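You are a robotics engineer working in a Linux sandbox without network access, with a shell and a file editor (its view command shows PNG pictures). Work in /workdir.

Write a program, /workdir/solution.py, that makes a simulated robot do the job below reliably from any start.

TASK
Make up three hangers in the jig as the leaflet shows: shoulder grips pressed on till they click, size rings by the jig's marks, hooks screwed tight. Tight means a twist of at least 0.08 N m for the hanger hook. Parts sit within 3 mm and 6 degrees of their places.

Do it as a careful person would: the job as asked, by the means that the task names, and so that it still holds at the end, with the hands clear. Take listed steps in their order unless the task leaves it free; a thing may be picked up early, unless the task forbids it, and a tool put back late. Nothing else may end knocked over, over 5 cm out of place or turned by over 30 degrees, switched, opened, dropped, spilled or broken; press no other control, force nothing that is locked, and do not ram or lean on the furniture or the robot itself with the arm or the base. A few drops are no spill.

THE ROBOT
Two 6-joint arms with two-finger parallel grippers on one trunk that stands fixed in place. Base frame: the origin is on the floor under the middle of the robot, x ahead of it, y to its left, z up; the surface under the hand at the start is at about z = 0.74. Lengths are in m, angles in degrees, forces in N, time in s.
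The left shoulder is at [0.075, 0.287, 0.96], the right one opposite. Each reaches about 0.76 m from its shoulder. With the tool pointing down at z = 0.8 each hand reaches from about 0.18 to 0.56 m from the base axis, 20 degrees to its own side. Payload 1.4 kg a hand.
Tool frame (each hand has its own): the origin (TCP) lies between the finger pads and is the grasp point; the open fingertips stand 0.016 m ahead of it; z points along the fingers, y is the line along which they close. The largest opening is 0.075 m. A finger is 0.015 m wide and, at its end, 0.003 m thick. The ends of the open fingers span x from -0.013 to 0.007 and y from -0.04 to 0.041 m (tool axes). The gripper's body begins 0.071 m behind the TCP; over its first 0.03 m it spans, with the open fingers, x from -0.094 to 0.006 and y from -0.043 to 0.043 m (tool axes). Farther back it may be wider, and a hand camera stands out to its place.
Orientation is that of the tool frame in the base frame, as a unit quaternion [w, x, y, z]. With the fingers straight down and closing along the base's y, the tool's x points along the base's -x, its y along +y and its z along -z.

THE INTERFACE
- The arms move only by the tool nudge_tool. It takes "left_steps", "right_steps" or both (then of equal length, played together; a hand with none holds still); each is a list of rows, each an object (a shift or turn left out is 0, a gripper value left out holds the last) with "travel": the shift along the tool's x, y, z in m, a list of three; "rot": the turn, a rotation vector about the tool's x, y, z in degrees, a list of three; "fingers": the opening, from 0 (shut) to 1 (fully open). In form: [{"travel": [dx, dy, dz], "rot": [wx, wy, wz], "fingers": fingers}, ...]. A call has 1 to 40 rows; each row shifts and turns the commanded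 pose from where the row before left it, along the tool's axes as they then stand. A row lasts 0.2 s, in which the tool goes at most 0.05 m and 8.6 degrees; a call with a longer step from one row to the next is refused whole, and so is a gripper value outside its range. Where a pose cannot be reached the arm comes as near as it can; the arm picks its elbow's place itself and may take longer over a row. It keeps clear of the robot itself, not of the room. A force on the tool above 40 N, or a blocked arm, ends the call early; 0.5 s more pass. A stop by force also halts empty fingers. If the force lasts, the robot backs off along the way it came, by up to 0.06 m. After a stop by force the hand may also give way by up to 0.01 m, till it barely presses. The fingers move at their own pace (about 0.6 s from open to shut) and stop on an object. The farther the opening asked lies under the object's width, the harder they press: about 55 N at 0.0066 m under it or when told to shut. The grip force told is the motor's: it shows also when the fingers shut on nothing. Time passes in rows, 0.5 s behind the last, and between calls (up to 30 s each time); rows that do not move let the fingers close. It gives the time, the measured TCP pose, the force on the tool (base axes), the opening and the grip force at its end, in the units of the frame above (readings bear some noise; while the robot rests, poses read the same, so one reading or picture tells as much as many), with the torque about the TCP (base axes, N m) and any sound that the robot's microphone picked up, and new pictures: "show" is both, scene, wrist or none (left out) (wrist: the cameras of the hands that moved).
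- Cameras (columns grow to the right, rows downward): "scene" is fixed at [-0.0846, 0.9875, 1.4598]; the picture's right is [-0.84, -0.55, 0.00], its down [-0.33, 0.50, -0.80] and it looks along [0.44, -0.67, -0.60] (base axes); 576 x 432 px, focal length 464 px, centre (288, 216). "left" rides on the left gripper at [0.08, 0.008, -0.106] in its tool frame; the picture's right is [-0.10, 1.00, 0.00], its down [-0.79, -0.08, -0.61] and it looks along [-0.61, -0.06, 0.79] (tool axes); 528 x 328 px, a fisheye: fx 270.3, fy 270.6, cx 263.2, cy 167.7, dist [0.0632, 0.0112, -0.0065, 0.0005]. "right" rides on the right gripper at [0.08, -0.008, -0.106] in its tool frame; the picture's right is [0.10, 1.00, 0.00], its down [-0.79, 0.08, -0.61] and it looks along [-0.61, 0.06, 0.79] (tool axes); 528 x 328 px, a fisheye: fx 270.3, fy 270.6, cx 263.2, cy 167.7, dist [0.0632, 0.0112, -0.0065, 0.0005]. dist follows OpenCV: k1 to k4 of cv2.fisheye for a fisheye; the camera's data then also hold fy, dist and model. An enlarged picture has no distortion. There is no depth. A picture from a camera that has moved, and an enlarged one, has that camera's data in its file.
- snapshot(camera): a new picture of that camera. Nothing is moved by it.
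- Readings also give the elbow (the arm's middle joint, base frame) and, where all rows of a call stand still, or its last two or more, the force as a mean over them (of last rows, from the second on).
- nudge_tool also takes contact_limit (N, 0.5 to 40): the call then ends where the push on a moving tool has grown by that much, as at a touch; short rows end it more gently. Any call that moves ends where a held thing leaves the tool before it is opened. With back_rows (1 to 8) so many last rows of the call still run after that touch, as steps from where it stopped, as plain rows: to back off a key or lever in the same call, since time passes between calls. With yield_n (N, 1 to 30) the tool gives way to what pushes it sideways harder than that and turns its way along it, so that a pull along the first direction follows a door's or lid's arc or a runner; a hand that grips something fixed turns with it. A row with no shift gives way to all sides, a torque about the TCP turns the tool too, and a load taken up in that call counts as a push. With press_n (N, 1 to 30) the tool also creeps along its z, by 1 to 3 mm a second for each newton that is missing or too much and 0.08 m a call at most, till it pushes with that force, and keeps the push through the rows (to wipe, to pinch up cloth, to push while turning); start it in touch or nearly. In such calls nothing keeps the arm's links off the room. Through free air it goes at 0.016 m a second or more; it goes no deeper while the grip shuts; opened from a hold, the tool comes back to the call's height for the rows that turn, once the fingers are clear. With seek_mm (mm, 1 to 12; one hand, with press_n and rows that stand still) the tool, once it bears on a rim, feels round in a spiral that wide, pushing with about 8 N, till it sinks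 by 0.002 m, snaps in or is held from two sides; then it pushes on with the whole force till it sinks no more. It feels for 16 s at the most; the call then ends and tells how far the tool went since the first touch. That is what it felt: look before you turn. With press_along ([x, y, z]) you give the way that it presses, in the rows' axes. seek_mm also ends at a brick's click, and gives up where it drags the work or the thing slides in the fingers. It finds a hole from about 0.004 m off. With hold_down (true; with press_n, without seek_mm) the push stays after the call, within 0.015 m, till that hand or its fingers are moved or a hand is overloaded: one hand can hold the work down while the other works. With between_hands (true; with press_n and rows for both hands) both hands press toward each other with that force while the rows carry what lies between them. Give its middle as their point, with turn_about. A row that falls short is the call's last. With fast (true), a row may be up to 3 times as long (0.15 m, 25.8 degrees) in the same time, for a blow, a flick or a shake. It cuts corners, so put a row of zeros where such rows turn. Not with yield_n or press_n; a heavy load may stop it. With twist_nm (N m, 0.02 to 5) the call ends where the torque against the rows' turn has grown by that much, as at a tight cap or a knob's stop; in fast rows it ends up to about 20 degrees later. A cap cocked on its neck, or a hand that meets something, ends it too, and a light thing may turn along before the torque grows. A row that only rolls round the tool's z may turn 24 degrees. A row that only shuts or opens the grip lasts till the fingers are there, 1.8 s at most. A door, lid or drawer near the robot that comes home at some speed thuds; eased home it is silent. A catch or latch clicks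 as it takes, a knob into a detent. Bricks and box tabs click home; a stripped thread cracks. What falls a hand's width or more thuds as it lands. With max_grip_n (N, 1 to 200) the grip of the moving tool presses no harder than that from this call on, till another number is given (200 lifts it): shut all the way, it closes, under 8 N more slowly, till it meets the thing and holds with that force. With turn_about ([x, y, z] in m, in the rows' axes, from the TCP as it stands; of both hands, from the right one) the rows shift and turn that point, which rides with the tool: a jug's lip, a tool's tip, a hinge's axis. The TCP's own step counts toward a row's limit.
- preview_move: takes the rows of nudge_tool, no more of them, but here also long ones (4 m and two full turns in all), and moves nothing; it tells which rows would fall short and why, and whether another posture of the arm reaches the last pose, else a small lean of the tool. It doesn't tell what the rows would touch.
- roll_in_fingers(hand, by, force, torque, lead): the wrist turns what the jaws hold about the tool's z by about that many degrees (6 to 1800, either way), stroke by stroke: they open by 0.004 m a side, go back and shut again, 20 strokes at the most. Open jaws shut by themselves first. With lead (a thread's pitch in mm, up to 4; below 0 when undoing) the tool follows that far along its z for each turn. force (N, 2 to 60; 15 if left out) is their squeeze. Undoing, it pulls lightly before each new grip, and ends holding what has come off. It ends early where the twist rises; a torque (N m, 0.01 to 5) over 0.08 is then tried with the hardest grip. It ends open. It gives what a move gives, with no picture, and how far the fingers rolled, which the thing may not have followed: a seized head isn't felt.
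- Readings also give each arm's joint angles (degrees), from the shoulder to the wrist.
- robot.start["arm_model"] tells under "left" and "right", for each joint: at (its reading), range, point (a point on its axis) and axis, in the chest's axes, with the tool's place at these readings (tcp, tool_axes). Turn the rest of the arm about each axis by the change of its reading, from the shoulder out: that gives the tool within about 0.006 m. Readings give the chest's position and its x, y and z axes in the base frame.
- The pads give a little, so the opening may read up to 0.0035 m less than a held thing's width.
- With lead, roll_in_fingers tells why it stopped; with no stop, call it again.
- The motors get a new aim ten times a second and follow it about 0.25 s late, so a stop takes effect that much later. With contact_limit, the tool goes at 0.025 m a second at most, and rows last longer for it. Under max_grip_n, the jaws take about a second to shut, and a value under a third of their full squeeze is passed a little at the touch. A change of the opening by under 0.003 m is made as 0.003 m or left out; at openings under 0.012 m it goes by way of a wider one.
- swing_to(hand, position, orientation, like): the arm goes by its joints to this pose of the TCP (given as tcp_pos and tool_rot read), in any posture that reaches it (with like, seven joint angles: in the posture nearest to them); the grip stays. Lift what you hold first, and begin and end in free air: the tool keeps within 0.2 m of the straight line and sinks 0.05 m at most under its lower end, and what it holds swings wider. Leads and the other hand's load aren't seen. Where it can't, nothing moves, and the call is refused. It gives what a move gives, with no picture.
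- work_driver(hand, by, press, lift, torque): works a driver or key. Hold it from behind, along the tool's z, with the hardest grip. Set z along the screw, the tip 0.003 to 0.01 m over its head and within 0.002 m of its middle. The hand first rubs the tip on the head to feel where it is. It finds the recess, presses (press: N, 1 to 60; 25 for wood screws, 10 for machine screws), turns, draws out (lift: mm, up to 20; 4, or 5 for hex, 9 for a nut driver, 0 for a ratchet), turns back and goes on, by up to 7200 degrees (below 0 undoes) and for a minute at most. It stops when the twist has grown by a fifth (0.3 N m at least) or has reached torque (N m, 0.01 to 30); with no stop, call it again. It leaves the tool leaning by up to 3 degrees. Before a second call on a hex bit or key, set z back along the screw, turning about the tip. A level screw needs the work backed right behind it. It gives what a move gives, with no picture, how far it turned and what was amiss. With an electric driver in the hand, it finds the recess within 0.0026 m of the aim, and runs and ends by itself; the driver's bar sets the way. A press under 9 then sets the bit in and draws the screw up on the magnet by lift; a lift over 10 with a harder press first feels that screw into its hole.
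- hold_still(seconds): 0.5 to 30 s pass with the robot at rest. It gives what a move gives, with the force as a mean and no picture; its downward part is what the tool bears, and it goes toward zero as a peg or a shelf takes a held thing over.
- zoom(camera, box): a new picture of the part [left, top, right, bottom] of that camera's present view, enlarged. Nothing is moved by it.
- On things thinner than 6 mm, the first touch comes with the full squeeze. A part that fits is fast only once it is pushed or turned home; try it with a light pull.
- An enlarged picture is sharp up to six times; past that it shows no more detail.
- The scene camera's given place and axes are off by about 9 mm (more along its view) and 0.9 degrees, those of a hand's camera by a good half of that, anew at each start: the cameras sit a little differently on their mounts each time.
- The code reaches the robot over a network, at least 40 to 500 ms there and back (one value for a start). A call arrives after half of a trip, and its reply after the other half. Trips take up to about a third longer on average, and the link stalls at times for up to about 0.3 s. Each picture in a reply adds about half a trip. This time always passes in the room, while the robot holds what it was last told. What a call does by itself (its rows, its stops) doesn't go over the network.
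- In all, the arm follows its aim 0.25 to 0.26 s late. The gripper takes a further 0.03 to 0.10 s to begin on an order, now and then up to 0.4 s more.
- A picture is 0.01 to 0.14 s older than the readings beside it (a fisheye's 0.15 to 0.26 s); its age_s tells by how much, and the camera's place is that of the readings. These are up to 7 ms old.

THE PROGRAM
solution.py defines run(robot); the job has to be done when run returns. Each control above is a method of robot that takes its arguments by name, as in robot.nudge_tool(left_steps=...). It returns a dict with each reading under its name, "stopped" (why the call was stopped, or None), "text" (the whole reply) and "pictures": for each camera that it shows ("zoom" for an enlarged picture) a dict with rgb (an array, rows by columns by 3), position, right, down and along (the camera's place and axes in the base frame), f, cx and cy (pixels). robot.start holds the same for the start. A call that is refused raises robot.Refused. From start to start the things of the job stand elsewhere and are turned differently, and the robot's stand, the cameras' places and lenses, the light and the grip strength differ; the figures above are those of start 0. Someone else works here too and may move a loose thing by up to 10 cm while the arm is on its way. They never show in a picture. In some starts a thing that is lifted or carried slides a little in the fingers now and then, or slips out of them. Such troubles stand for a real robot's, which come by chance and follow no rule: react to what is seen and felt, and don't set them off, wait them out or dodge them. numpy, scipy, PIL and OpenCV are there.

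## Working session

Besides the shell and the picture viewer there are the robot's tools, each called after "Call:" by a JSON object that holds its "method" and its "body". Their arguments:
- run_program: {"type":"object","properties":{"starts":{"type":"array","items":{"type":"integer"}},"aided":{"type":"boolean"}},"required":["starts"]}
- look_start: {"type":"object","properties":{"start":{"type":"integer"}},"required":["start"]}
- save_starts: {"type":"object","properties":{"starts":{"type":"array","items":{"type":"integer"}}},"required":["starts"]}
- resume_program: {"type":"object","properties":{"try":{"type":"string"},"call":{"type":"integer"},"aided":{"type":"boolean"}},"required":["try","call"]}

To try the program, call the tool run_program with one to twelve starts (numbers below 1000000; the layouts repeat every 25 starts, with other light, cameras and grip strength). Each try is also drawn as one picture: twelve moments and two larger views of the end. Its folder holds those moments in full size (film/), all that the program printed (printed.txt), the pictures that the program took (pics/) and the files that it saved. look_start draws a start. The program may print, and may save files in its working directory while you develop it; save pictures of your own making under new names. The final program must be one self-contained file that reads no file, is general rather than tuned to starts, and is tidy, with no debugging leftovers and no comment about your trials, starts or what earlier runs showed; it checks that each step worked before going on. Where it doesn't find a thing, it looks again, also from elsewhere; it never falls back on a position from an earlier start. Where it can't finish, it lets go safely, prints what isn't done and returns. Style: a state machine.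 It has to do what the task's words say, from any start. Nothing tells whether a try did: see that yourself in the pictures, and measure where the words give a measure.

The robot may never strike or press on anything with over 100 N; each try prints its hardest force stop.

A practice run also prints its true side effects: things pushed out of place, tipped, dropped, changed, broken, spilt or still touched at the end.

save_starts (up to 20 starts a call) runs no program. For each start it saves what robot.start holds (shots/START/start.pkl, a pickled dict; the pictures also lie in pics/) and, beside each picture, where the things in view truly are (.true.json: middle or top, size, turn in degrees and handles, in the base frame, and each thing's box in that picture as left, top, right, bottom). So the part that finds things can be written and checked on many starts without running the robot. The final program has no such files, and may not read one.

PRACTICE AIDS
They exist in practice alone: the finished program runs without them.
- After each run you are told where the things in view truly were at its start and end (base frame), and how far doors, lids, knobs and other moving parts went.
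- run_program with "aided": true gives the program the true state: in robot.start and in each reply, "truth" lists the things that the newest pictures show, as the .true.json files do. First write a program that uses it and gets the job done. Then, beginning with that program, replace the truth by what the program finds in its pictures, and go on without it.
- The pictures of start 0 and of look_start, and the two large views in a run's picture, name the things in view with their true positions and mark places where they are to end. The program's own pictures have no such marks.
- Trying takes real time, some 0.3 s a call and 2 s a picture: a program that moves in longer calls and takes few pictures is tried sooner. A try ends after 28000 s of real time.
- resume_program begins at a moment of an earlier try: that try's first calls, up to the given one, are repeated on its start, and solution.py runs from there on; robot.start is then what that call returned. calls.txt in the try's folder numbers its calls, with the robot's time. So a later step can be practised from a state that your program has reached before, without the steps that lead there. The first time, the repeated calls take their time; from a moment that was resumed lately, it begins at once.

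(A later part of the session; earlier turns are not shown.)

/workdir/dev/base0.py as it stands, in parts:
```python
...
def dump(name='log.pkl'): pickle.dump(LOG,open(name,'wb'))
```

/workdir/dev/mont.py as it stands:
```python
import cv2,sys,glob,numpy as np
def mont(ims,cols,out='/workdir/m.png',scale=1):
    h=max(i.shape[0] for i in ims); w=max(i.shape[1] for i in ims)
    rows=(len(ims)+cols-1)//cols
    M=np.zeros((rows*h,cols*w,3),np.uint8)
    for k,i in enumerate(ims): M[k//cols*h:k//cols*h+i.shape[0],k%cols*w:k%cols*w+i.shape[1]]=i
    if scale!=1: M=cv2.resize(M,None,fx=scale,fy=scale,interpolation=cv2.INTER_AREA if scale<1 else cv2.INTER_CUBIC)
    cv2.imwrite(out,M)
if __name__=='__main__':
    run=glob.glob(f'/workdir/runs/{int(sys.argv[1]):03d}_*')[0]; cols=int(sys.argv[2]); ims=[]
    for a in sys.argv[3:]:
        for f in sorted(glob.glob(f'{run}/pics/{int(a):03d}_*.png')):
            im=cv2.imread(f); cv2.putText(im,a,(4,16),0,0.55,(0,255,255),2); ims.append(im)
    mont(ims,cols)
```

View /workdir/m2.png

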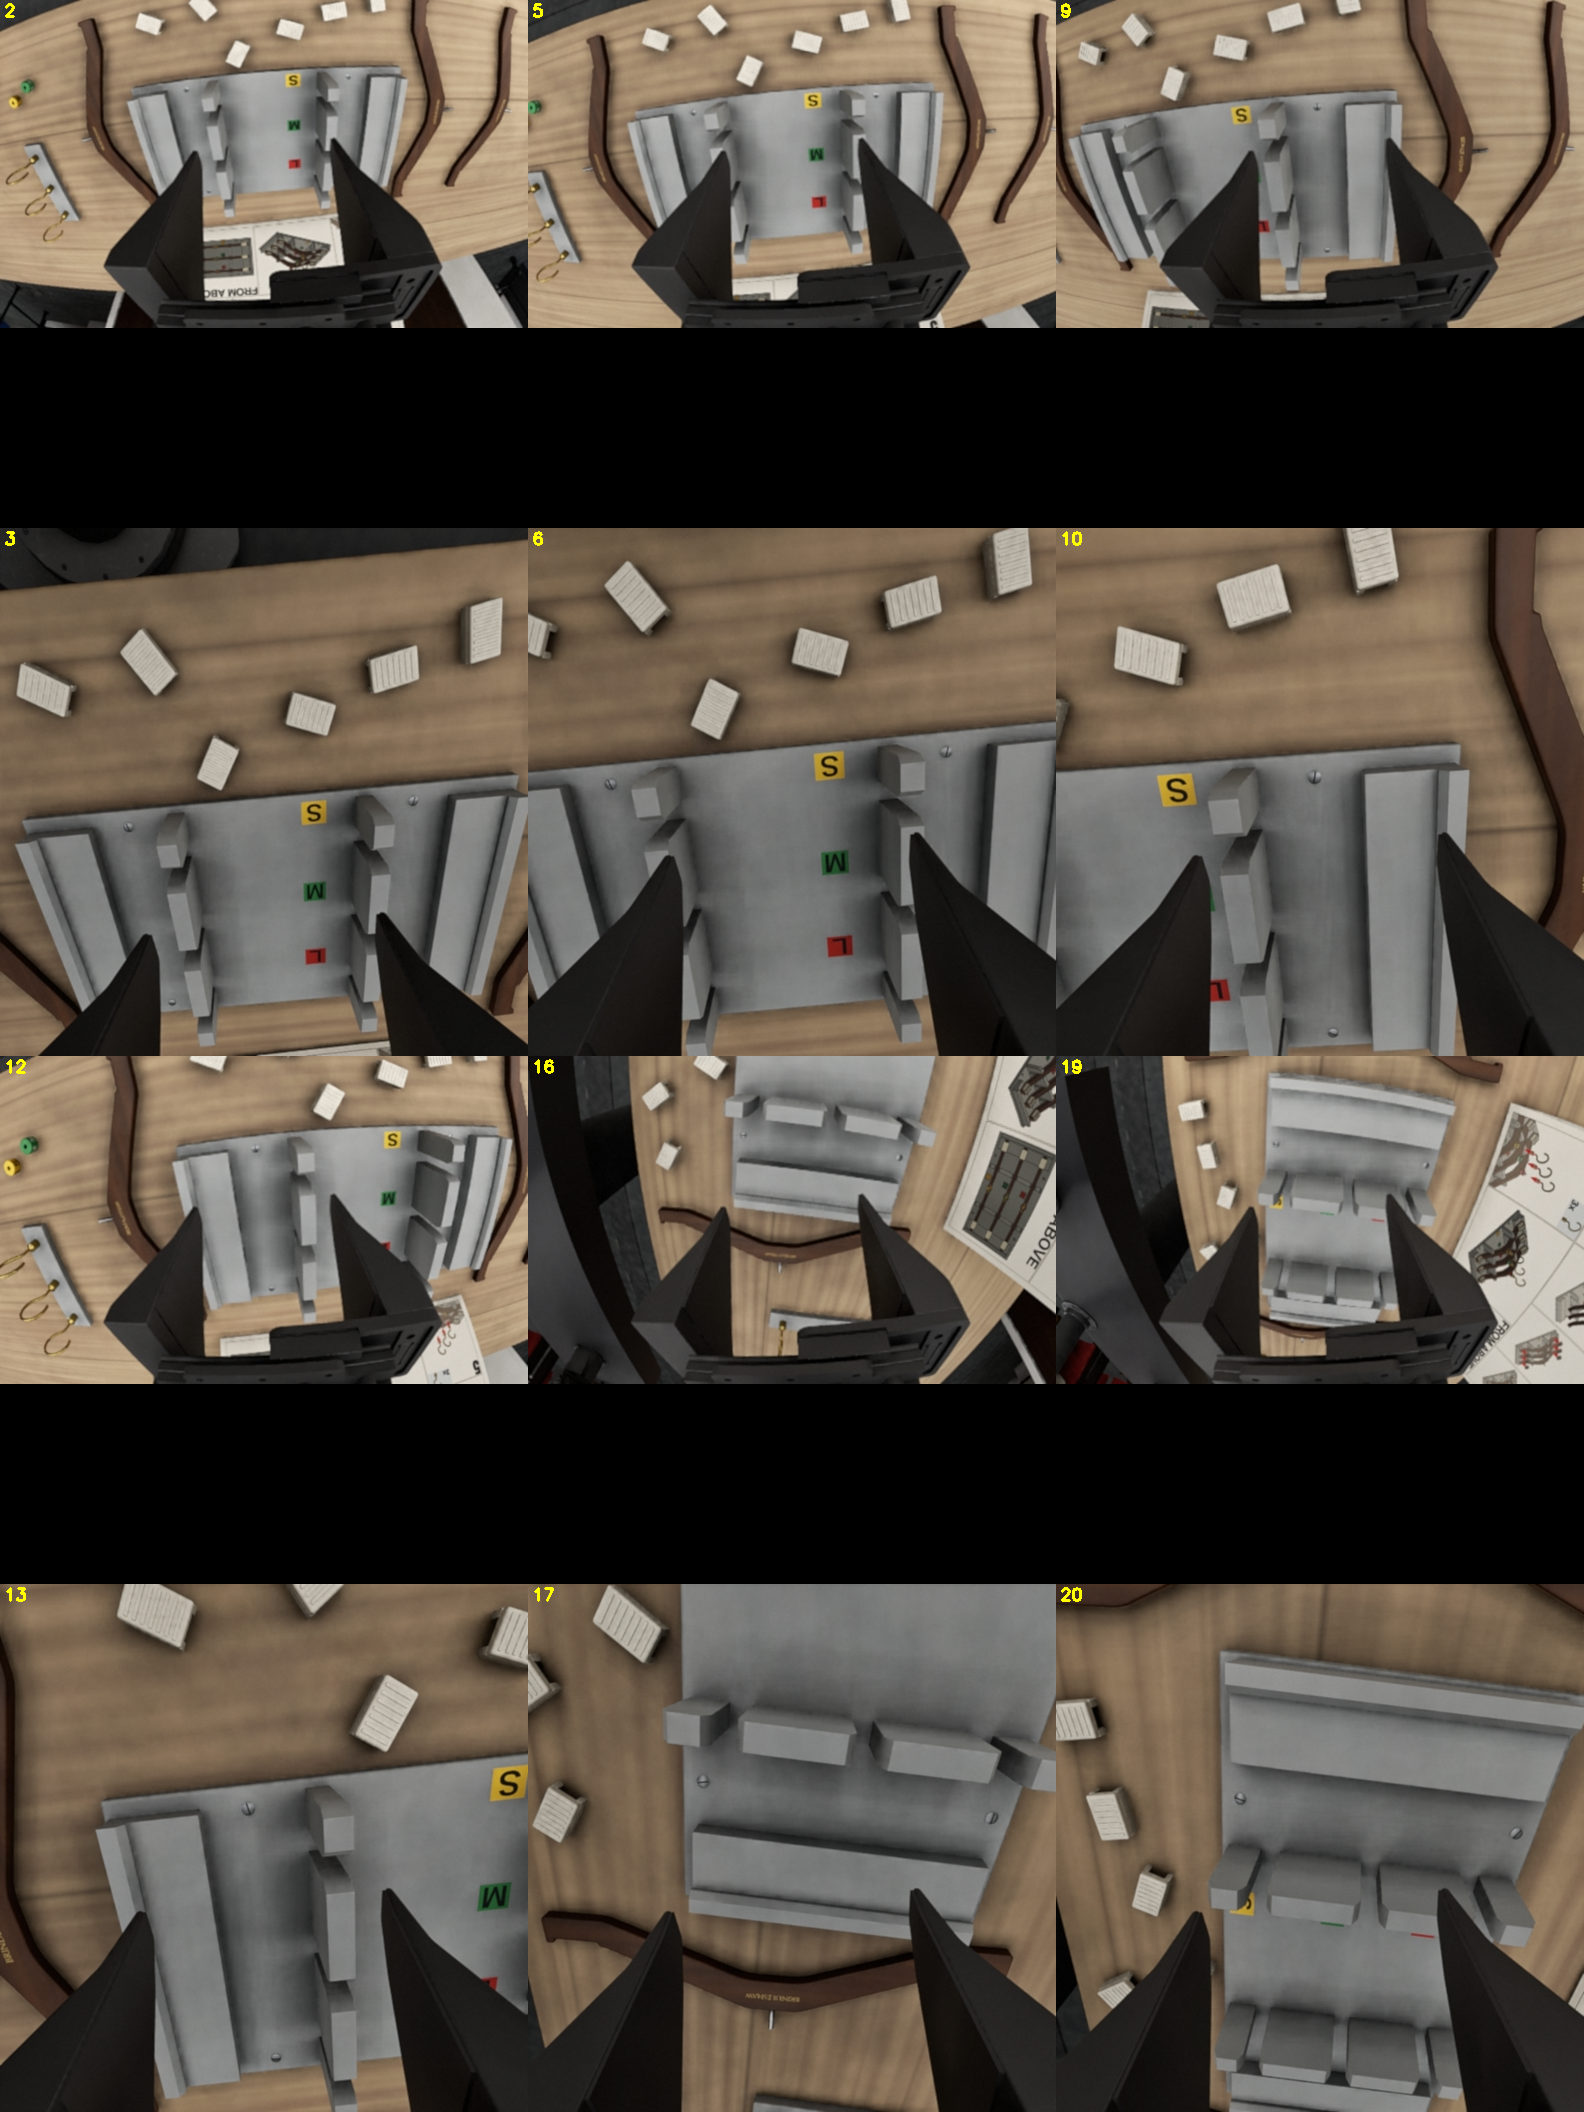

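View /workdir/m.png

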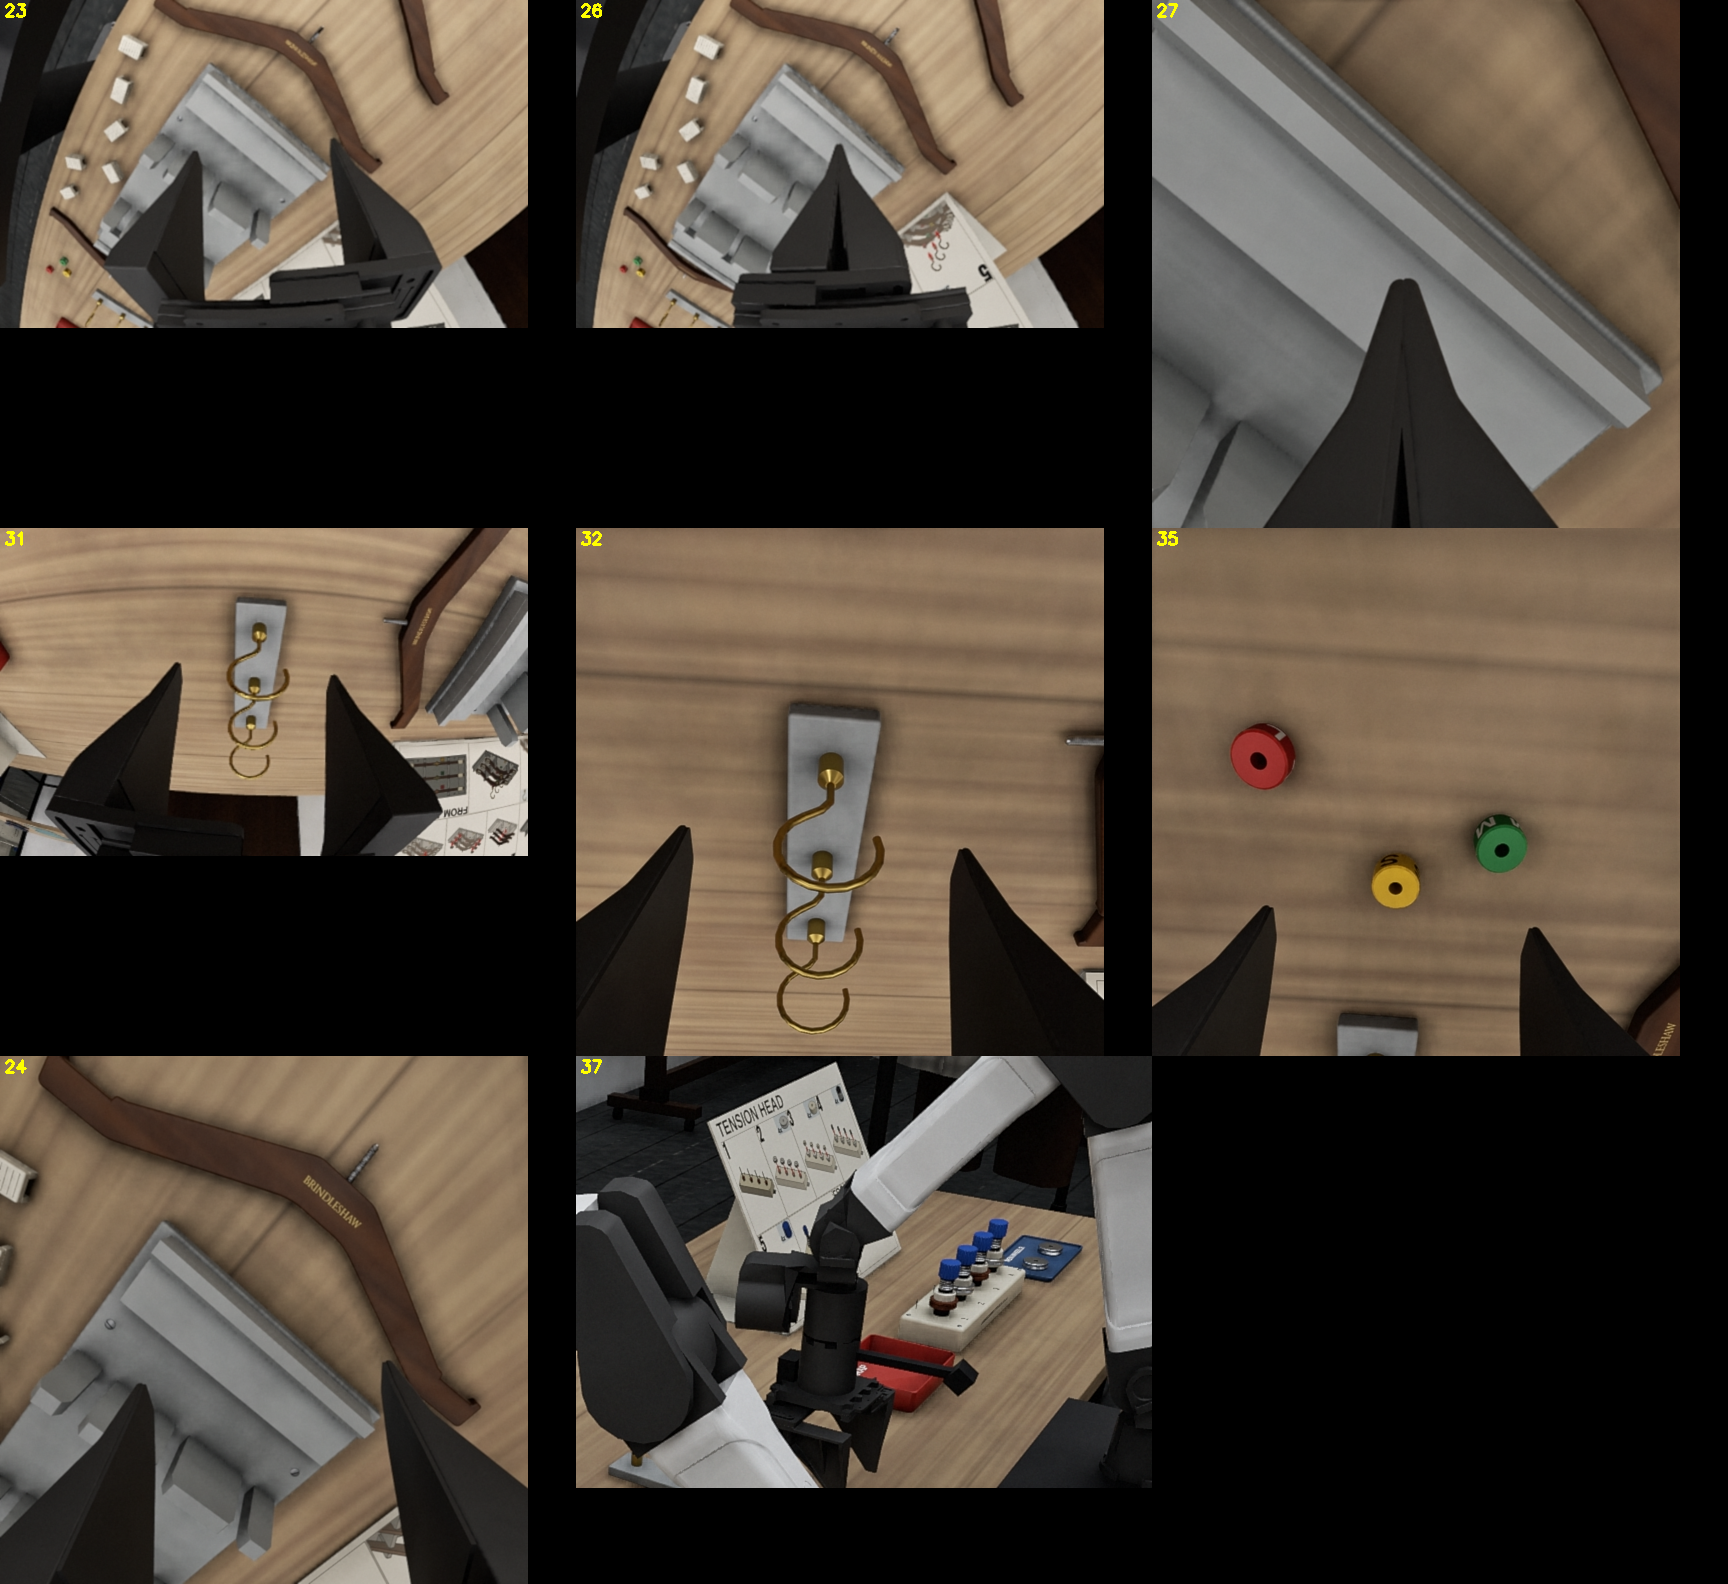

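```bash
cd /workdir; cat runs/003_start0/pics/00{2_left,3_zoom,6_zoom}.json runs/003_start0/pics/027_zoom.json; echo; cat > dev/cam.py <<'E'
import numpy as np, cv2, json, glob
from scipy.spatial.transform import Rotation as Rot
def load(run,n,kind='*'):
    d=glob.glob(f'/workdir/runs/{run:03d}_*')[0] if isinstance(run,int) else run
    f=sorted(glob.glob(f'{d}/pics/{n:03d}_{kind}.png'))[0]
    p=json.load(open(f[:-4]+'.json')); p['rgb']=cv2.imread(f)[:,:,::-1].copy(); return p
class Cam:
    def __init__(s,p):
        s.rgb=p['rgb']; s.t=np.array(p['position'],float)
        M=np.array([p['right'],p['down'],p['along']],float).T; u,_,v=np.linalg.svd(M); s.R=u@v
        s.f=np.array([p['f'],p.get('fy',p['f'])]); s.c=np.array([p['cx'],p['cy']])-0.5
        s.k=np.array(p['dist']) if p.get('model')=='fisheye' else None
    def pc(s,X):
        if s.k is None: return X[...,:2]/X[...,2:]*s.f+s.c
        r=np.hypot(X[...,0],X[...,1])+1e-12; th=np.arctan2(r,X[...,2]); t2=th*th
        d=th*(1+t2*(s.k[0]+t2*(s.k[1]+t2*(s.k[2]+t2*s.k[3]))))
        return X[...,:2]*(d/r)[...,None]*s.f+s.c
    def proj(s,X): return s.pc((np.asarray(X,float)-s.t)@s.R)
    def ray(s,uv):
        m=(np.asarray(uv,float)-s.c)/s.f
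        if s.k is None: v=np.concatenate([m,np.ones(m.shape[:-1]+(1,))],-1)
        else:
            d=np.linalg.norm(m,axis=-1)+1e-12; th=d.copy()
            for _ in range(8):
                t2=th*th; th=d/(1+t2*(s.k[0]+t2*(s.k[1]+t2*(s.k[2]+t2*s.k[3]))))
            v=np.concatenate([m*(np.sin(th)/d)[...,None],np.cos(th)[...,None]],-1)
        v=v/np.linalg.norm(v,axis=-1,keepdims=True); return v@s.R.T
    def onz(s,uv,z):
        v=s.ray(uv); return s.t+v*((z-s.t[2])/v[...,2:])
E
cat > dev/t1.py <<'E'
from cam import *
from scipy.optimize import least_squares
G=np.array([(0.256,0.071),(0.246,0.145),(0.312,0.183),(0.285,0.253),(0.263,0.311),(0.246,0.37)]); G=np.c_[G,np.full(6,0.756)]
c=Cam(load(3,3)); print(c.proj(G).round(1))
uv=np.array([(44,690),(148,663),(217,764),(311,715),(395,668),(485,632)])-[0,528]
print(c.onz(uv,0.756).round(4)-G)
P={'pl_nr':(25,819),'pl_nl':(517,774),'S':(314,812),'M':(314,891),'L':(315,956),'scr':(129,827),'scl':(413,801),'scfr':(172,1002)}
for k,v in P.items(): print(k,c.onz(np.array(v)-[0,528],0.75).round(4))
E
cd dev; python3 t1.py
```

```text
{"position": [0.2449, 0.2076, 1.1085], "right": [0.0905, 0.9959, -0.0012], "down": [0.7925, -0.0712, 0.6057], "along": [0.6032, -0.0557, -0.7957], "f": 270.3, "cx": 263.2, "cy": 167.7, "fy": 270.6, "dist": [0.0632, 0.0112, -0.0065, 0.0005], "model": "fisheye", "age_s": 0.208}{"position": [0.245, 0.2079, 1.1085], "right": [0.092, 0.9958, -0.0013], "down": [0.7923, -0.0724, 0.6058], "along": [0.6032, -0.0567, -0.7956], "f": 449.4, "cx": 261.9, "cy": 434.6, "age_s": 0.216}{"position": [0.307, 0.2273, 1.0713], "right": [0.0949, 0.9954, -0.0173], "down": [0.9093, -0.0796, 0.4085], "along": [0.4052, -0.0544, -0.9126], "f": 473.0, "cx": 261.9, "cy": 357.4, "age_s": 0.202}{"position": [0.3842, 0.5026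, 1.0669], "right": [0.7544, 0.6548, -0.0465], "down": [0.5832, -0.6361, 0.5052], "along": [0.3012, -0.4083, -0.8617], "f": 1046.0, "cx": 252.1, "cy": 371.2, "age_s": 0.19}
[[ 55.9 137. ]
 [163.4 105.4]
 [236.  212.8]
 [334.4 158.6]
 [426.3 108.6]
 [529.1  63. ]]
[[ 0.013  -0.0132  0.    ]
 [ 0.0145 -0.0135  0.    ]
 [ 0.0142 -0.016   0.    ]
 [ 0.0155 -0.0161  0.    ]
 [ 0.0151 -0.0184  0.    ]
 [ 0.018  -0.0224  0.    ]]
pl_nr [0.3548 0.0056 0.75  ]
pl_nl [0.3556 0.3923 0.75  ]
S [0.3705 0.2381 0.75  ]
M [0.4415 0.2366 0.75  ]
L [0.5141 0.236  0.75  ]
scr [0.3689 0.0875 0.75  ]
scl [0.3689 0.3159 0.75  ]
scfr [0.5618 0.0816 0.75  ]
```

```bash
cd /workdir/dev; cat > edge.py <<'E'
from cam import *
from scipy.spatial import ConvexHull
from scipy.ndimage import map_coordinates
def prism(poly,axis,lo,hi):
    """convex polygon in the two other axes, drawn out along axis -> vertices, edges"""
    poly=np.array(poly,float); n=len(poly)
    V=np.vstack([np.insert(poly,axis,lo,1),np.insert(poly,axis,hi,1)])
    E=[(i,(i+1)%n) for i in range(n)]+[(n+i,n+(i+1)%n) for i in range(n)]+[(i,n+i) for i in range(n)]
    return V,np.array(E)
def box(x0,x1,y0,y1,z0,z1): return prism([(x0,y0),(x1,y0),(x1,y1),(x0,y1)],2,z0,z1)
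def planes(V): return np.unique(ConvexHull(V).equations.round(7),axis=0)
def hidden(eye,P,hulls,eps=2e-4):
    out=np.zeros(len(P),bool); D=eye-P
    for H in hulls:
        a=P@H[:,:3].T+H[:,3]+eps; b=D@H[:,:3].T
        with np.errstate(divide='ignore',invalid='ignore'): t=-a/b
        t0=np.where(b<0,t,0).max(1).clip(0); t1=np.where(b>0,t,1).min(1).clip(None,1)
        out|=(t0<t1)&~((b==0)&(a>0)).any(1)
    return out
def samples(solids,step):
    idx=[]
    for k,(V,E) in enumerate(solids):
        for a,b in E:
            n=max(1,int(np.linalg.norm(V[a]-V[b])/step))
            idx+=[(k,a,b,(i+.5)/n) for i in range(n)]
    return np.array(idx)
def points(solids,idx):
    off=np.cumsum([0]+[len(V) for V,E in solids]); A=np.vstack([V for V,E in solids])
    k=idx[:,0].astype(int); a=A[off[k]+idx[:,1].astype(int)]; b=A[off[k]+idx[:,2].astype(int)]
    return a+(b-a)*idx[:,3:],(b-a)/np.linalg.norm(b-a,axis=1,keepdims=True)
def draw(c,P,col=(0,255,0),im=None,s=1):
    if im is None: im=cv2.resize(c.rgb[:,:,::-1],None,fx=s,fy=s,interpolation=cv2.INTER_CUBIC)
    for u,v in (c.proj(P)+.5)*s-.5:
        if 0<=u<im.shape[1]-1 and 0<=v<im.shape[0]-1: im[int(u+.5),int(v+.5)]=col
    return im
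def search(c,P,T,rng,sig=0.8):
    if not hasattr(c,'img'): c.img=cv2.GaussianBlur(c.rgb.astype(np.float32),(0,0),sig)
    u=c.proj(P); t=c.proj(P+T*1e-4)-u; t/=np.linalg.norm(t,axis=1,keepdims=True)+1e-12; n=np.c_[-t[:,1],t[:,0]]
    s=np.arange(-rng-1,rng+1.01,0.5); pr=0
    for o in(-1.5,0,1.5):
        q=(u[:,None]+o*t[:,None]+s[None,:,None]*n[:,None]).astype(np.float32)
        pr=pr+cv2.remap(c.img,q[...,0],q[...,1],cv2.INTER_LINEAR,borderMode=cv2.BORDER_REPLICATE)/3
    g=np.linalg.norm(pr[:,2:]-pr[:,:-2],axis=2); s=s[1:-1]
    pk=(g[:,1:-1]>=g[:,:-2])&(g[:,1:-1]>g[:,2:])&(g[:,1:-1]>4)
    sc=np.where(pk,np.sqrt(g[:,1:-1])*np.exp(-.5*(s[1:-1]/(rng*.6))**2),0); j=sc.argmax(1)+1; i=np.arange(len(j))
    den=g[i,j-1]-2*g[i,j]+g[i,j+1]; d=s[j]+0.25*(g[i,j-1]-g[i,j+1])/np.where(den<-1e-6,den,-1e-6)
    h,w=c.rgb.shape[:2]
    ok=(sc.max(1)>0)&(u[:,0]>3)&(u[:,0]<w-4)&(u[:,1]>3)&(u[:,1]<h-4)&(pr.max(2).min(1)>45)
    return u+d[:,None]*n,n,ok
E
cat > jigm.py <<'E'
from edge import *
J0=dict(a=.110,b=.195,h=.010,ra=.101,ry0=.141,ry1=.190,rh=.028,sy0=.181,sh=.040,sc=.004,sch=.006,cy=.075,ct=.008,ch=.075,sw=.0065,pit=.07,cx=.101,cc=.004,cch=.010)
def jig(p):
    g=type('g',(),p); S=[box(-g.a,g.a,-g.b,g.b,0,g.h)]
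    for s in(-1,1):
        S.append(box(-g.ra,g.ra,s*g.ry0,s*g.ry1,g.h,g.rh))
        S.append(prism([(s*g.sy0,g.rh),(s*g.ry1,g.rh),(s*g.ry1,g.sh),(s*(g.sy0+g.sc),g.sh),(s*g.sy0,g.sh-g.sch)],0,-g.ra,g.ra))
        for x0,x1 in((-g.cx,-g.pit-g.sw),(-g.pit+g.sw,-g.sw),(g.sw,g.pit-g.sw),(g.pit+g.sw,g.cx)):
            S.append(prism([(x0,g.h),(x1,g.h),(x1,g.ch-g.cch),(x1-g.cc,g.ch),(x0+g.cc,g.ch),(x0,g.ch-g.cch)],1,s*g.cy-g.ct,s*g.cy+g.ct))
    return S
E
cat > t2.py <<'E'
from jigm import *
from mont import mont
from scipy.optimize import least_squares
import pickle
G=np.array([(0.256,0.071),(0.246,0.145),(0.312,0.183),(0.285,0.253),(0.263,0.311),(0.246,0.37)]); G=np.c_[G,np.full(6,0.756)]
def pnp(cs,Ps,uvs):
    R0,t0=cs[0].R.copy(),cs[0].t.copy()
    def f(x):
        for c in cs: c.R=Rot.from_rotvec(x[:3]).as_matrix()@R0; c.t=t0+x[3:]
        return np.r_[np.concatenate([(c.proj(P)-uv).ravel() for c,P,uv in zip(cs,Ps,uvs)]),x[3:]*200,x[:3]*20]
    r=least_squares(f,np.zeros(6)); print(f(r.x).round(1),np.degrees(r.x[:3]),r.x[3:])
c=Cam(load(3,3)); pnp([c],[G],[np.array([(44,690),(148,663),(217,764),(311,715),(395,668),(485,632)])-[0,528]])
P={'pl_nr':(25,819),'pl_nl':(517,774),'S':(314,812),'M':(314,891),'L':(315,956),'scr':(129,827),'scl':(413,801),'scfr':(172,1002)}
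for k,v in P.items(): print(k,c.onz(np.array(v)-[0,528],0.75).round(4))
cs=[Cam(load(2,i)) for i in(9,11,6,7,8)]
pnp(cs,[G,np.array([(.319,-.21,.754),(.3,-.168,.754)])],[np.array([(410,501),(372,569),(244,562),(225,641),(209,713),(180,790)])-[0,432],np.array([(1657,751),(1658,794)])-[1152,432]])
S=jig(J0); idx=samples(S,0.001); P,T=points(S,idx); H=[planes(V) for V,E in S]
o=np.array([0.479,0.218,0.74]); ims=[]
for k in [c]+cs[2:]:
    v=~hidden(k.t-o,P,H); ims.append(draw(k,P[v]+o,s=1.5))
mont(ims,2)
E
python3 t2.py
```

```text
[-0.6  0.4  0.1 -0.2  0.8 -0.5 -0.6 -0.8 -0.6  2.   0.9 -0.8  0.  -0.3
  2.1  0.9  0.9  0.3] [2.57384655 2.52496795 0.93526851] [ 0.00011806 -0.00142801  0.01041424]
pl_nr [0.3412 0.0236 0.75  ]
pl_nl [0.3406 0.4168 0.75  ]
S [0.3562 0.2557 0.75  ]
M [0.4269 0.255  0.75  ]
L [0.498  0.2552 0.75  ]
scr [0.3549 0.1042 0.75  ]
scl [0.3544 0.3361 0.75  ]
scfr [0.5408 0.1041 0.75  ]
[-0.3 -1.6 -0.  -2.7  0.1 -1.4  0.7 -0.1 -0.7  1.2 -0.1  1.9 -0.3  1.5
  0.6  0.4  0.1  0.8  1.1 -0.1  0.2  0. ] [-0.36002029  0.59491659  0.03339322] [0.00031491 0.00397    0.00573841]Traceback (most recent call last):
  File "/workdir/dev/t2.py", line 20, in <module>
    v=~hidden(k.t-o,P,H); ims.append(draw(k,P[v]+o,s=1.5))
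                                     ~~~~^^^^^^^^^^^^^^^^
  File "/workdir/dev/edge.py", line 34, in draw
    if 0<=u<im.shape[1]-1 and 0<=v<im.shape[0]-1: im[int(u+.5),int(v+.5)]=col
                                                  ~~^^^^^^^^^^^^^^^^^^^^^
IndexError: index 648 is out of bounds for axis 0 with size 648
```

View /workdir/m.png

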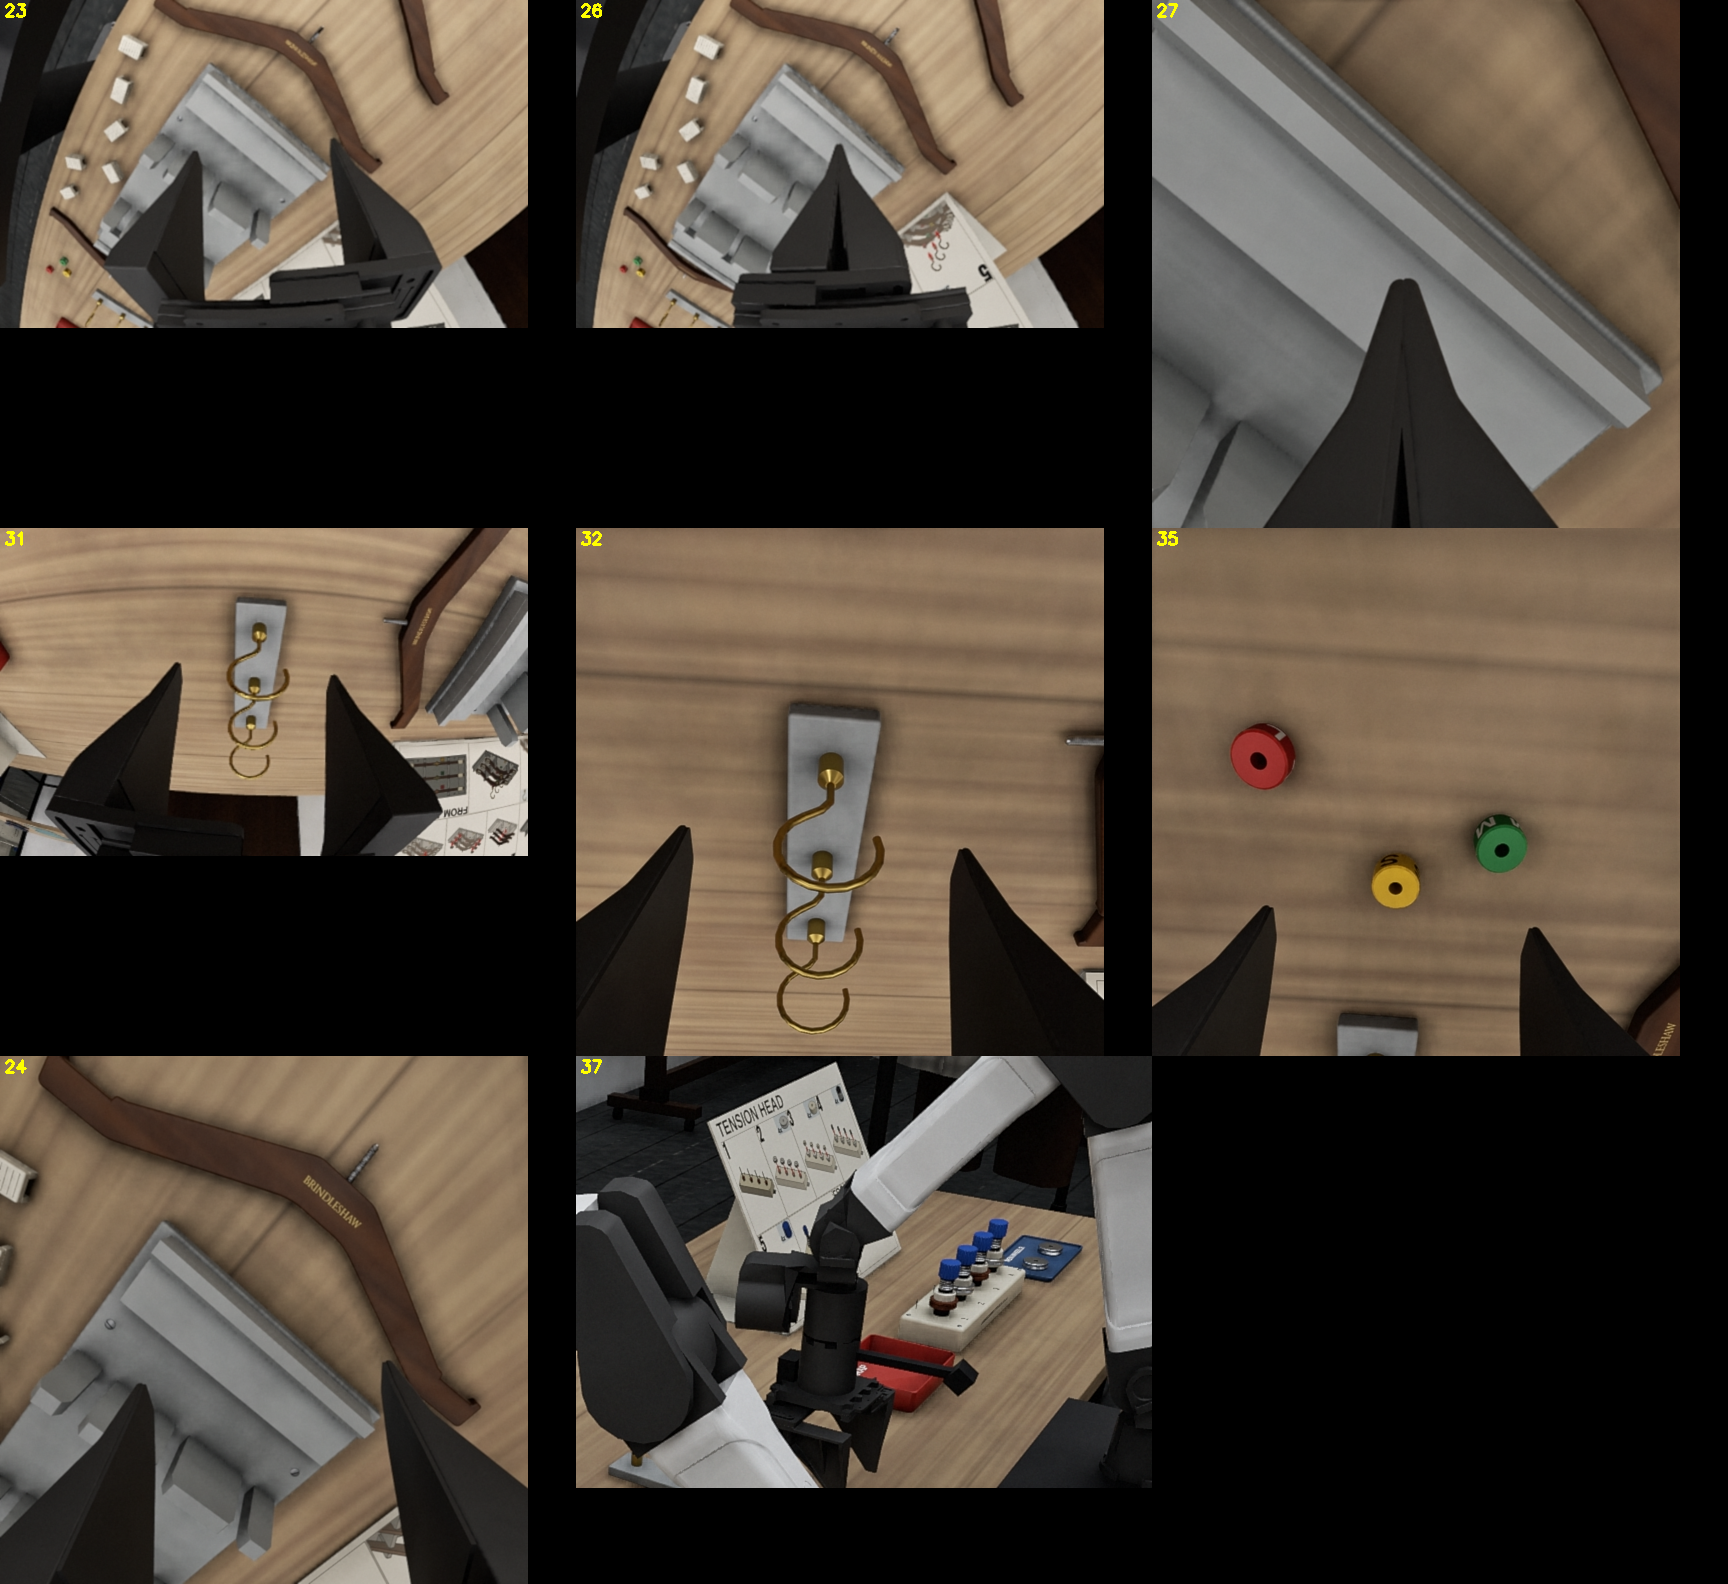

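```bash
cd /workdir/dev; sed -i 's/if 0<=u<im.shape\[1\]-1 and 0<=v<im.shape\[0\]-1/if 0<=u<im.shape[1]-1 and 0<=v<im.shape[0]-1.01/' edge.py; sed -i 's/im\[int(u+.5),int(v+.5)\]=col/im[min(int(v+.5),im.shape[0]-1),int(u+.5)]=col/' edge.py; sed -i 's/o=np.array(\[0.479,0.218,0.74\])/o=np.array([0.448,0.220,0.74])/; s/s=1.5/s=1.2/' t2.py; rm ../m.png; python3 t2.py >/dev/null
```

```text
(no output)
```

View /workdir/m.png

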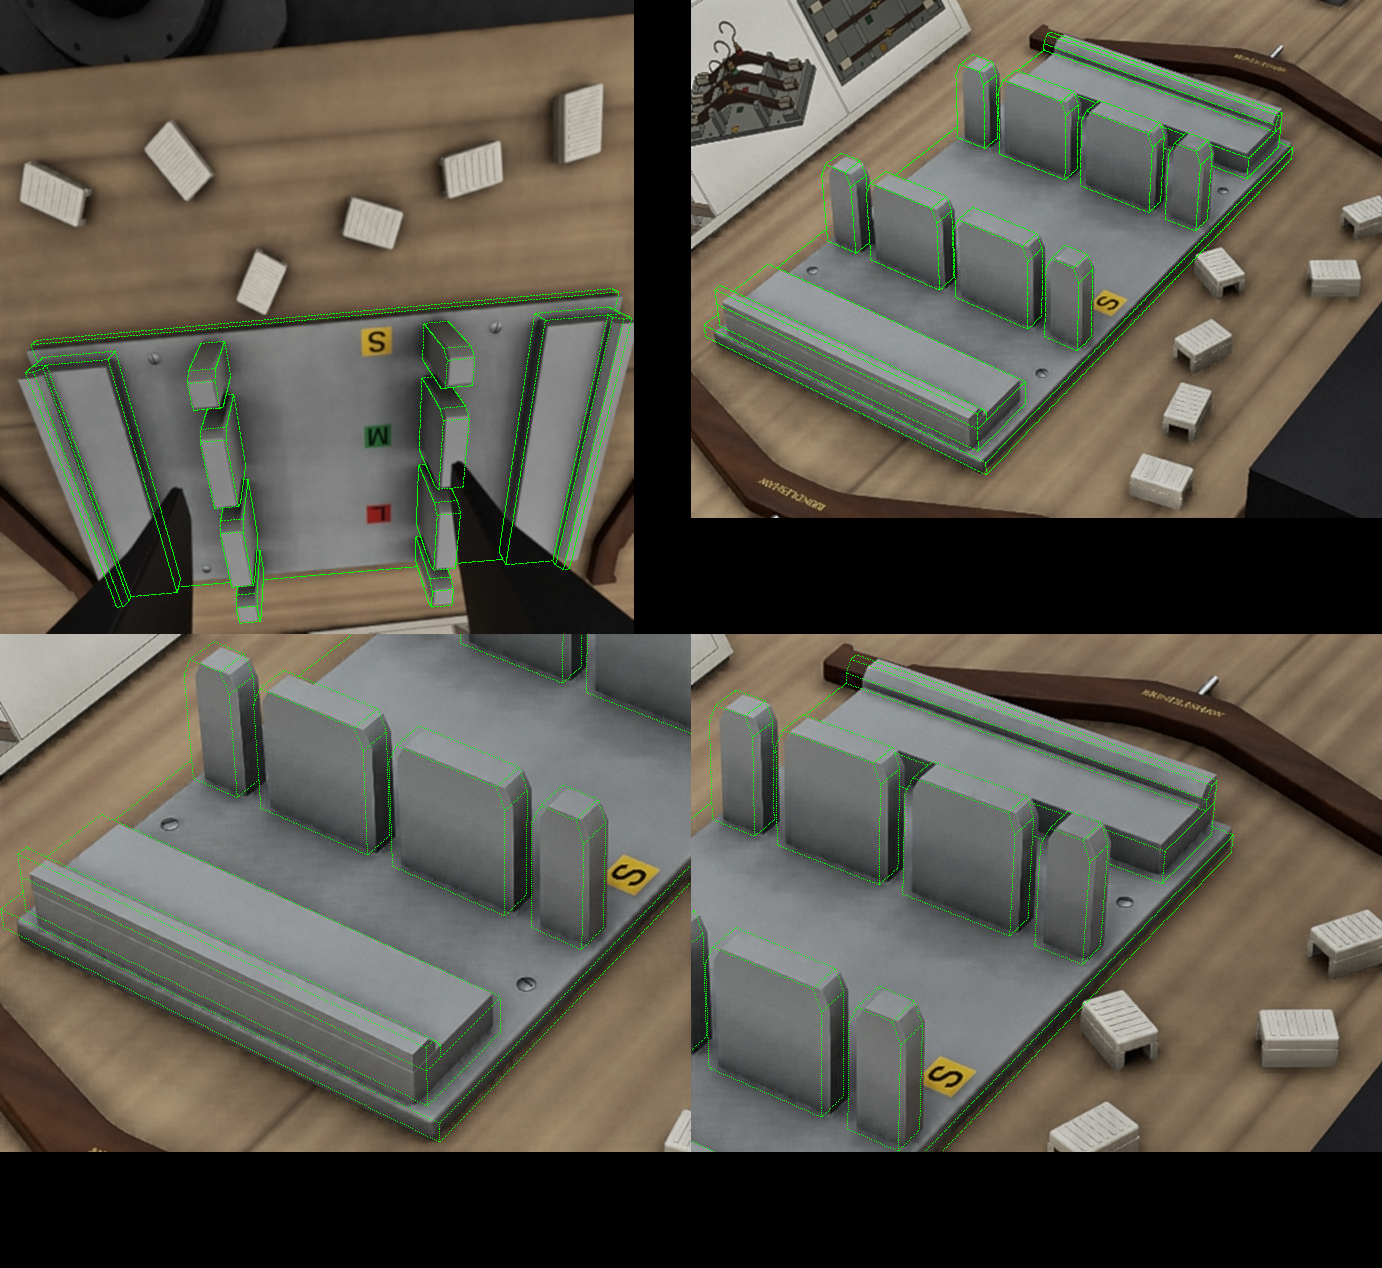

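```bash
cd /workdir/dev; cat > t3.py <<'E'
from jigm import *
from mont import mont
from scipy.optimize import least_squares
o=np.array([0.446,0.220,0.74])
p=dict(J0); p.update(a=.105,b=.197,ra=.095,ry0=.142,ry1=.192,cx=.095,sy0=.182,sh=.038)
def mv(c,x):
    c.R=Rot.from_rotvec(x[:3]).as_matrix()@c.R; c.t=c.t+x[3:]
groups=[[Cam(load(2,i)) for i in(6,7,8)]]+[[Cam(load(3,i)),Cam(load(3,i-1))] for i in (3,6,10,13,17,20,24)]
for c in groups[0]: mv(c,np.r_[np.radians([-.36,.59,.03]),.0003,.004,.0057])
for g in groups[1:]:
    for c in g: mv(c,np.r_[np.radians([2.57,2.52,.93]),0,-.0014,.01])
for g in groups:
    for c in g: c.t=c.t-o
def posefit(c,P,T,H,rngs):
    for rng in rngs:
        v=~hidden(c.t,P,H); q,n,ok=search(c,P[v],T[v],rng); Pv=P[v][ok]; q=q[ok]; n=n[ok]
        def f(x): return ((c.pc((Pv-c.t-x[3:])@(Rot.from_rotvec(x[:3]).as_matrix()@c.R))-q)*n).sum(1)
        r=least_squares(f,np.zeros(6),loss='cauchy',f_scale=rng/4,x_scale=0.01,max_nfev=8); mv(c,r.x)
    return (abs(r.fun)<1).sum()/v.sum()
S=jig(p); idx=samples(S,0.003); P,T=points(S,idx); H=[planes(V) for V,E in S]
cams=[]
rs=np.random.default_rng(0)
for g in groups:
    c=g[0]; R0,t0=c.R.copy(),c.t.copy(); best=(0,)
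    for k in range(1 if g is groups[0] else 12):
        c.R,c.t=R0.copy(),t0.copy()
        if k: mv(c,np.r_[rs.normal(0,.025,3),rs.normal(0,.003,3)])
        s=posefit(c,P[::2],T[::2],H,[16,12,8,8,5,3])
        if s>best[0]: best=(s,c.R,c.t)
    print(round(best[0],2),np.degrees(Rot.from_matrix(best[1]@R0.T).as_rotvec()).round(1),(best[2]-t0).round(4))
    for c in g: c.R,c.t=best[1].copy(),best[2].copy(); cams.append(c)
keys=[k for k in p if k!='pit']
for rng in(5,4,3,2,2,1.5):
    S=jig(p); P,T=points(S,idx); H=[planes(V) for V,E in S]; obs=[]
    for c in cams:
        v=np.where(~hidden(c.t,P,H))[0]; q,n,ok=search(c,P[v],T[v],rng); obs.append((v[ok],q[ok],n[ok]))
    def f(x):
        pp=dict(p); pp.update({k:p[k]+x[i] for i,k in enumerate(keys)}); P,_=points(jig(pp),idx); y=x[len(keys):].reshape(-1,6)
        return np.concatenate([((c.pc((P[v]-c.t-z[3:])@(Rot.from_rotvec(z[:3]).as_matrix()@c.R))-q)*n).sum(1) for c,z,(v,q,n) in zip(cams,y,obs)]+[x[:len(keys)]*300])
    r=least_squares(f,np.zeros(len(keys)+6*len(cams)),loss='cauchy',f_scale=rng/4,x_scale=0.01,max_nfev=6)
    for i,k in enumerate(keys): p[k]+=r.x[i]
    for c,z in zip(cams,r.x[len(keys):].reshape(-1,6)): mv(c,z)
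    print(np.median(abs(r.fun)).round(3),{k:round(float(v)*1000,2) for k,v in p.items()})
import pickle; pickle.dump((p,cams),open('jigfit.pkl','wb'))
S=jig(p); idx=samples(S,0.0015); P,T=points(S,idx); H=[planes(V) for V,E in S]
mont([draw(c,P[~hidden(c.t,P,H)],s=1.4) for c in (cams[1],cams[2],cams[7],cams[11])],2)
E
rm ../m.png; time python3 t3.py
```

```text
0.47 [ 0.4 -0.6  0.2] [-0.0101 -0.0065 -0.    ]
0.42 [0.7 0.  0.1] [ 0.0005 -0.0049 -0.0011]
0.24 [ 0.7  0.1 -0.6] [ 0.0042 -0.0071  0.0017]
0.17 [-0.9  1.6 -0.7] [ 0.0068 -0.0015  0.004 ]
0.2 [ 1.6 -0.7 -0.5] [ 0.0026 -0.0044 -0.0025]
0.21 [ 2.2 -1.2 -0. ] [0.0034 0.0047 0.0003]
0.41 [-0.1  1.  -0.1] [ 0.0052  0.0033 -0.0024]
0.33 [ 1.1  1.  -0.5] [ 0.0066 -0.0125  0.0084]
0.504 {'a': 104.55, 'b': 197.61, 'h': 9.8, 'ra': 94.81, 'ry0': 142.38, 'ry1': 194.1, 'rh': 28.58, 'sy0': 180.47, 'sh': 37.66, 'sc': 4.23, 'sch': 4.6, 'cy': 75.08, 'ct': 6.97, 'ch': 74.61, 'sw': 6.45, 'pit': 70.0, 'cx': 98.06, 'cc': 3.83, 'cch': 9.2}
0.381 {'a': 104.47, 'b': 197.7, 'h': 9.53, 'ra': 94.79, 'ry0': 142.29, 'ry1': 194.43, 'rh': 28.31, 'sy0': 180.3, 'sh': 37.53, 'sc': 4.39, 'sch': 5.1, 'cy': 74.99, 'ct': 6.8, 'ch': 74.09, 'sw': 6.43, 'pit': 70.0, 'cx': 99.87, 'cc': 3.83, 'cch': 8.73}
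0.303 {'a': 104.4, 'b': 197.76, 'h': 8.87, 'ra': 94.76, 'ry0': 142.23, 'ry1': 194.58, 'rh': 27.57, 'sy0': 180.39, 'sh': 36.88, 'sc': 4.33, 'sch': 4.97, 'cy': 74.96, 'ct': 6.8, 'ch': 73.36, 'sw': 6.45, 'pit': 70.0, 'cx': 99.88, 'cc': 3.81, 'cch': 8.53}
0.259 {'a': 104.46, 'b': 197.79, 'h': 8.68, 'ra': 94.79, 'ry0': 142.16, 'ry1': 194.77, 'rh': 27.23, 'sy0': 180.47, 'sh': 36.73, 'sc': 4.26, 'sch': 4.97, 'cy': 74.95, 'ct': 6.81, 'ch': 73.21, 'sw': 6.47, 'pit': 70.0, 'cx': 99.86, 'cc': 3.79, 'cch': 8.24}
0.255 {'a': 104.47, 'b': 197.77, 'h': 8.65, 'ra': 94.8, 'ry0': 142.15, 'ry1': 194.87, 'rh': 27.05, 'sy0': 180.49, 'sh': 36.72, 'sc': 4.24, 'sch': 4.95, 'cy': 74.95, 'ct': 6.81, 'ch': 73.16, 'sw': 6.48, 'pit': 70.0, 'cx': 99.85, 'cc': 3.78, 'cch': 8.08}
0.228 {'a': 104.5, 'b': 197.79, 'h': 8.66, 'ra': 94.81, 'ry0': 142.16, 'ry1': 194.99, 'rh': 26.99, 'sy0': 180.54, 'sh': 36.77, 'sc': 4.22, 'sch': 4.94, 'cy': 74.96, 'ct': 6.82, 'ch': 73.19, 'sw': 6.49, 'pit': 70.0, 'cx': 99.85, 'cc': 3.77, 'cch': 7.93}
real	0m40.299s
user	0m49.763s
sys	0m0.729s
```

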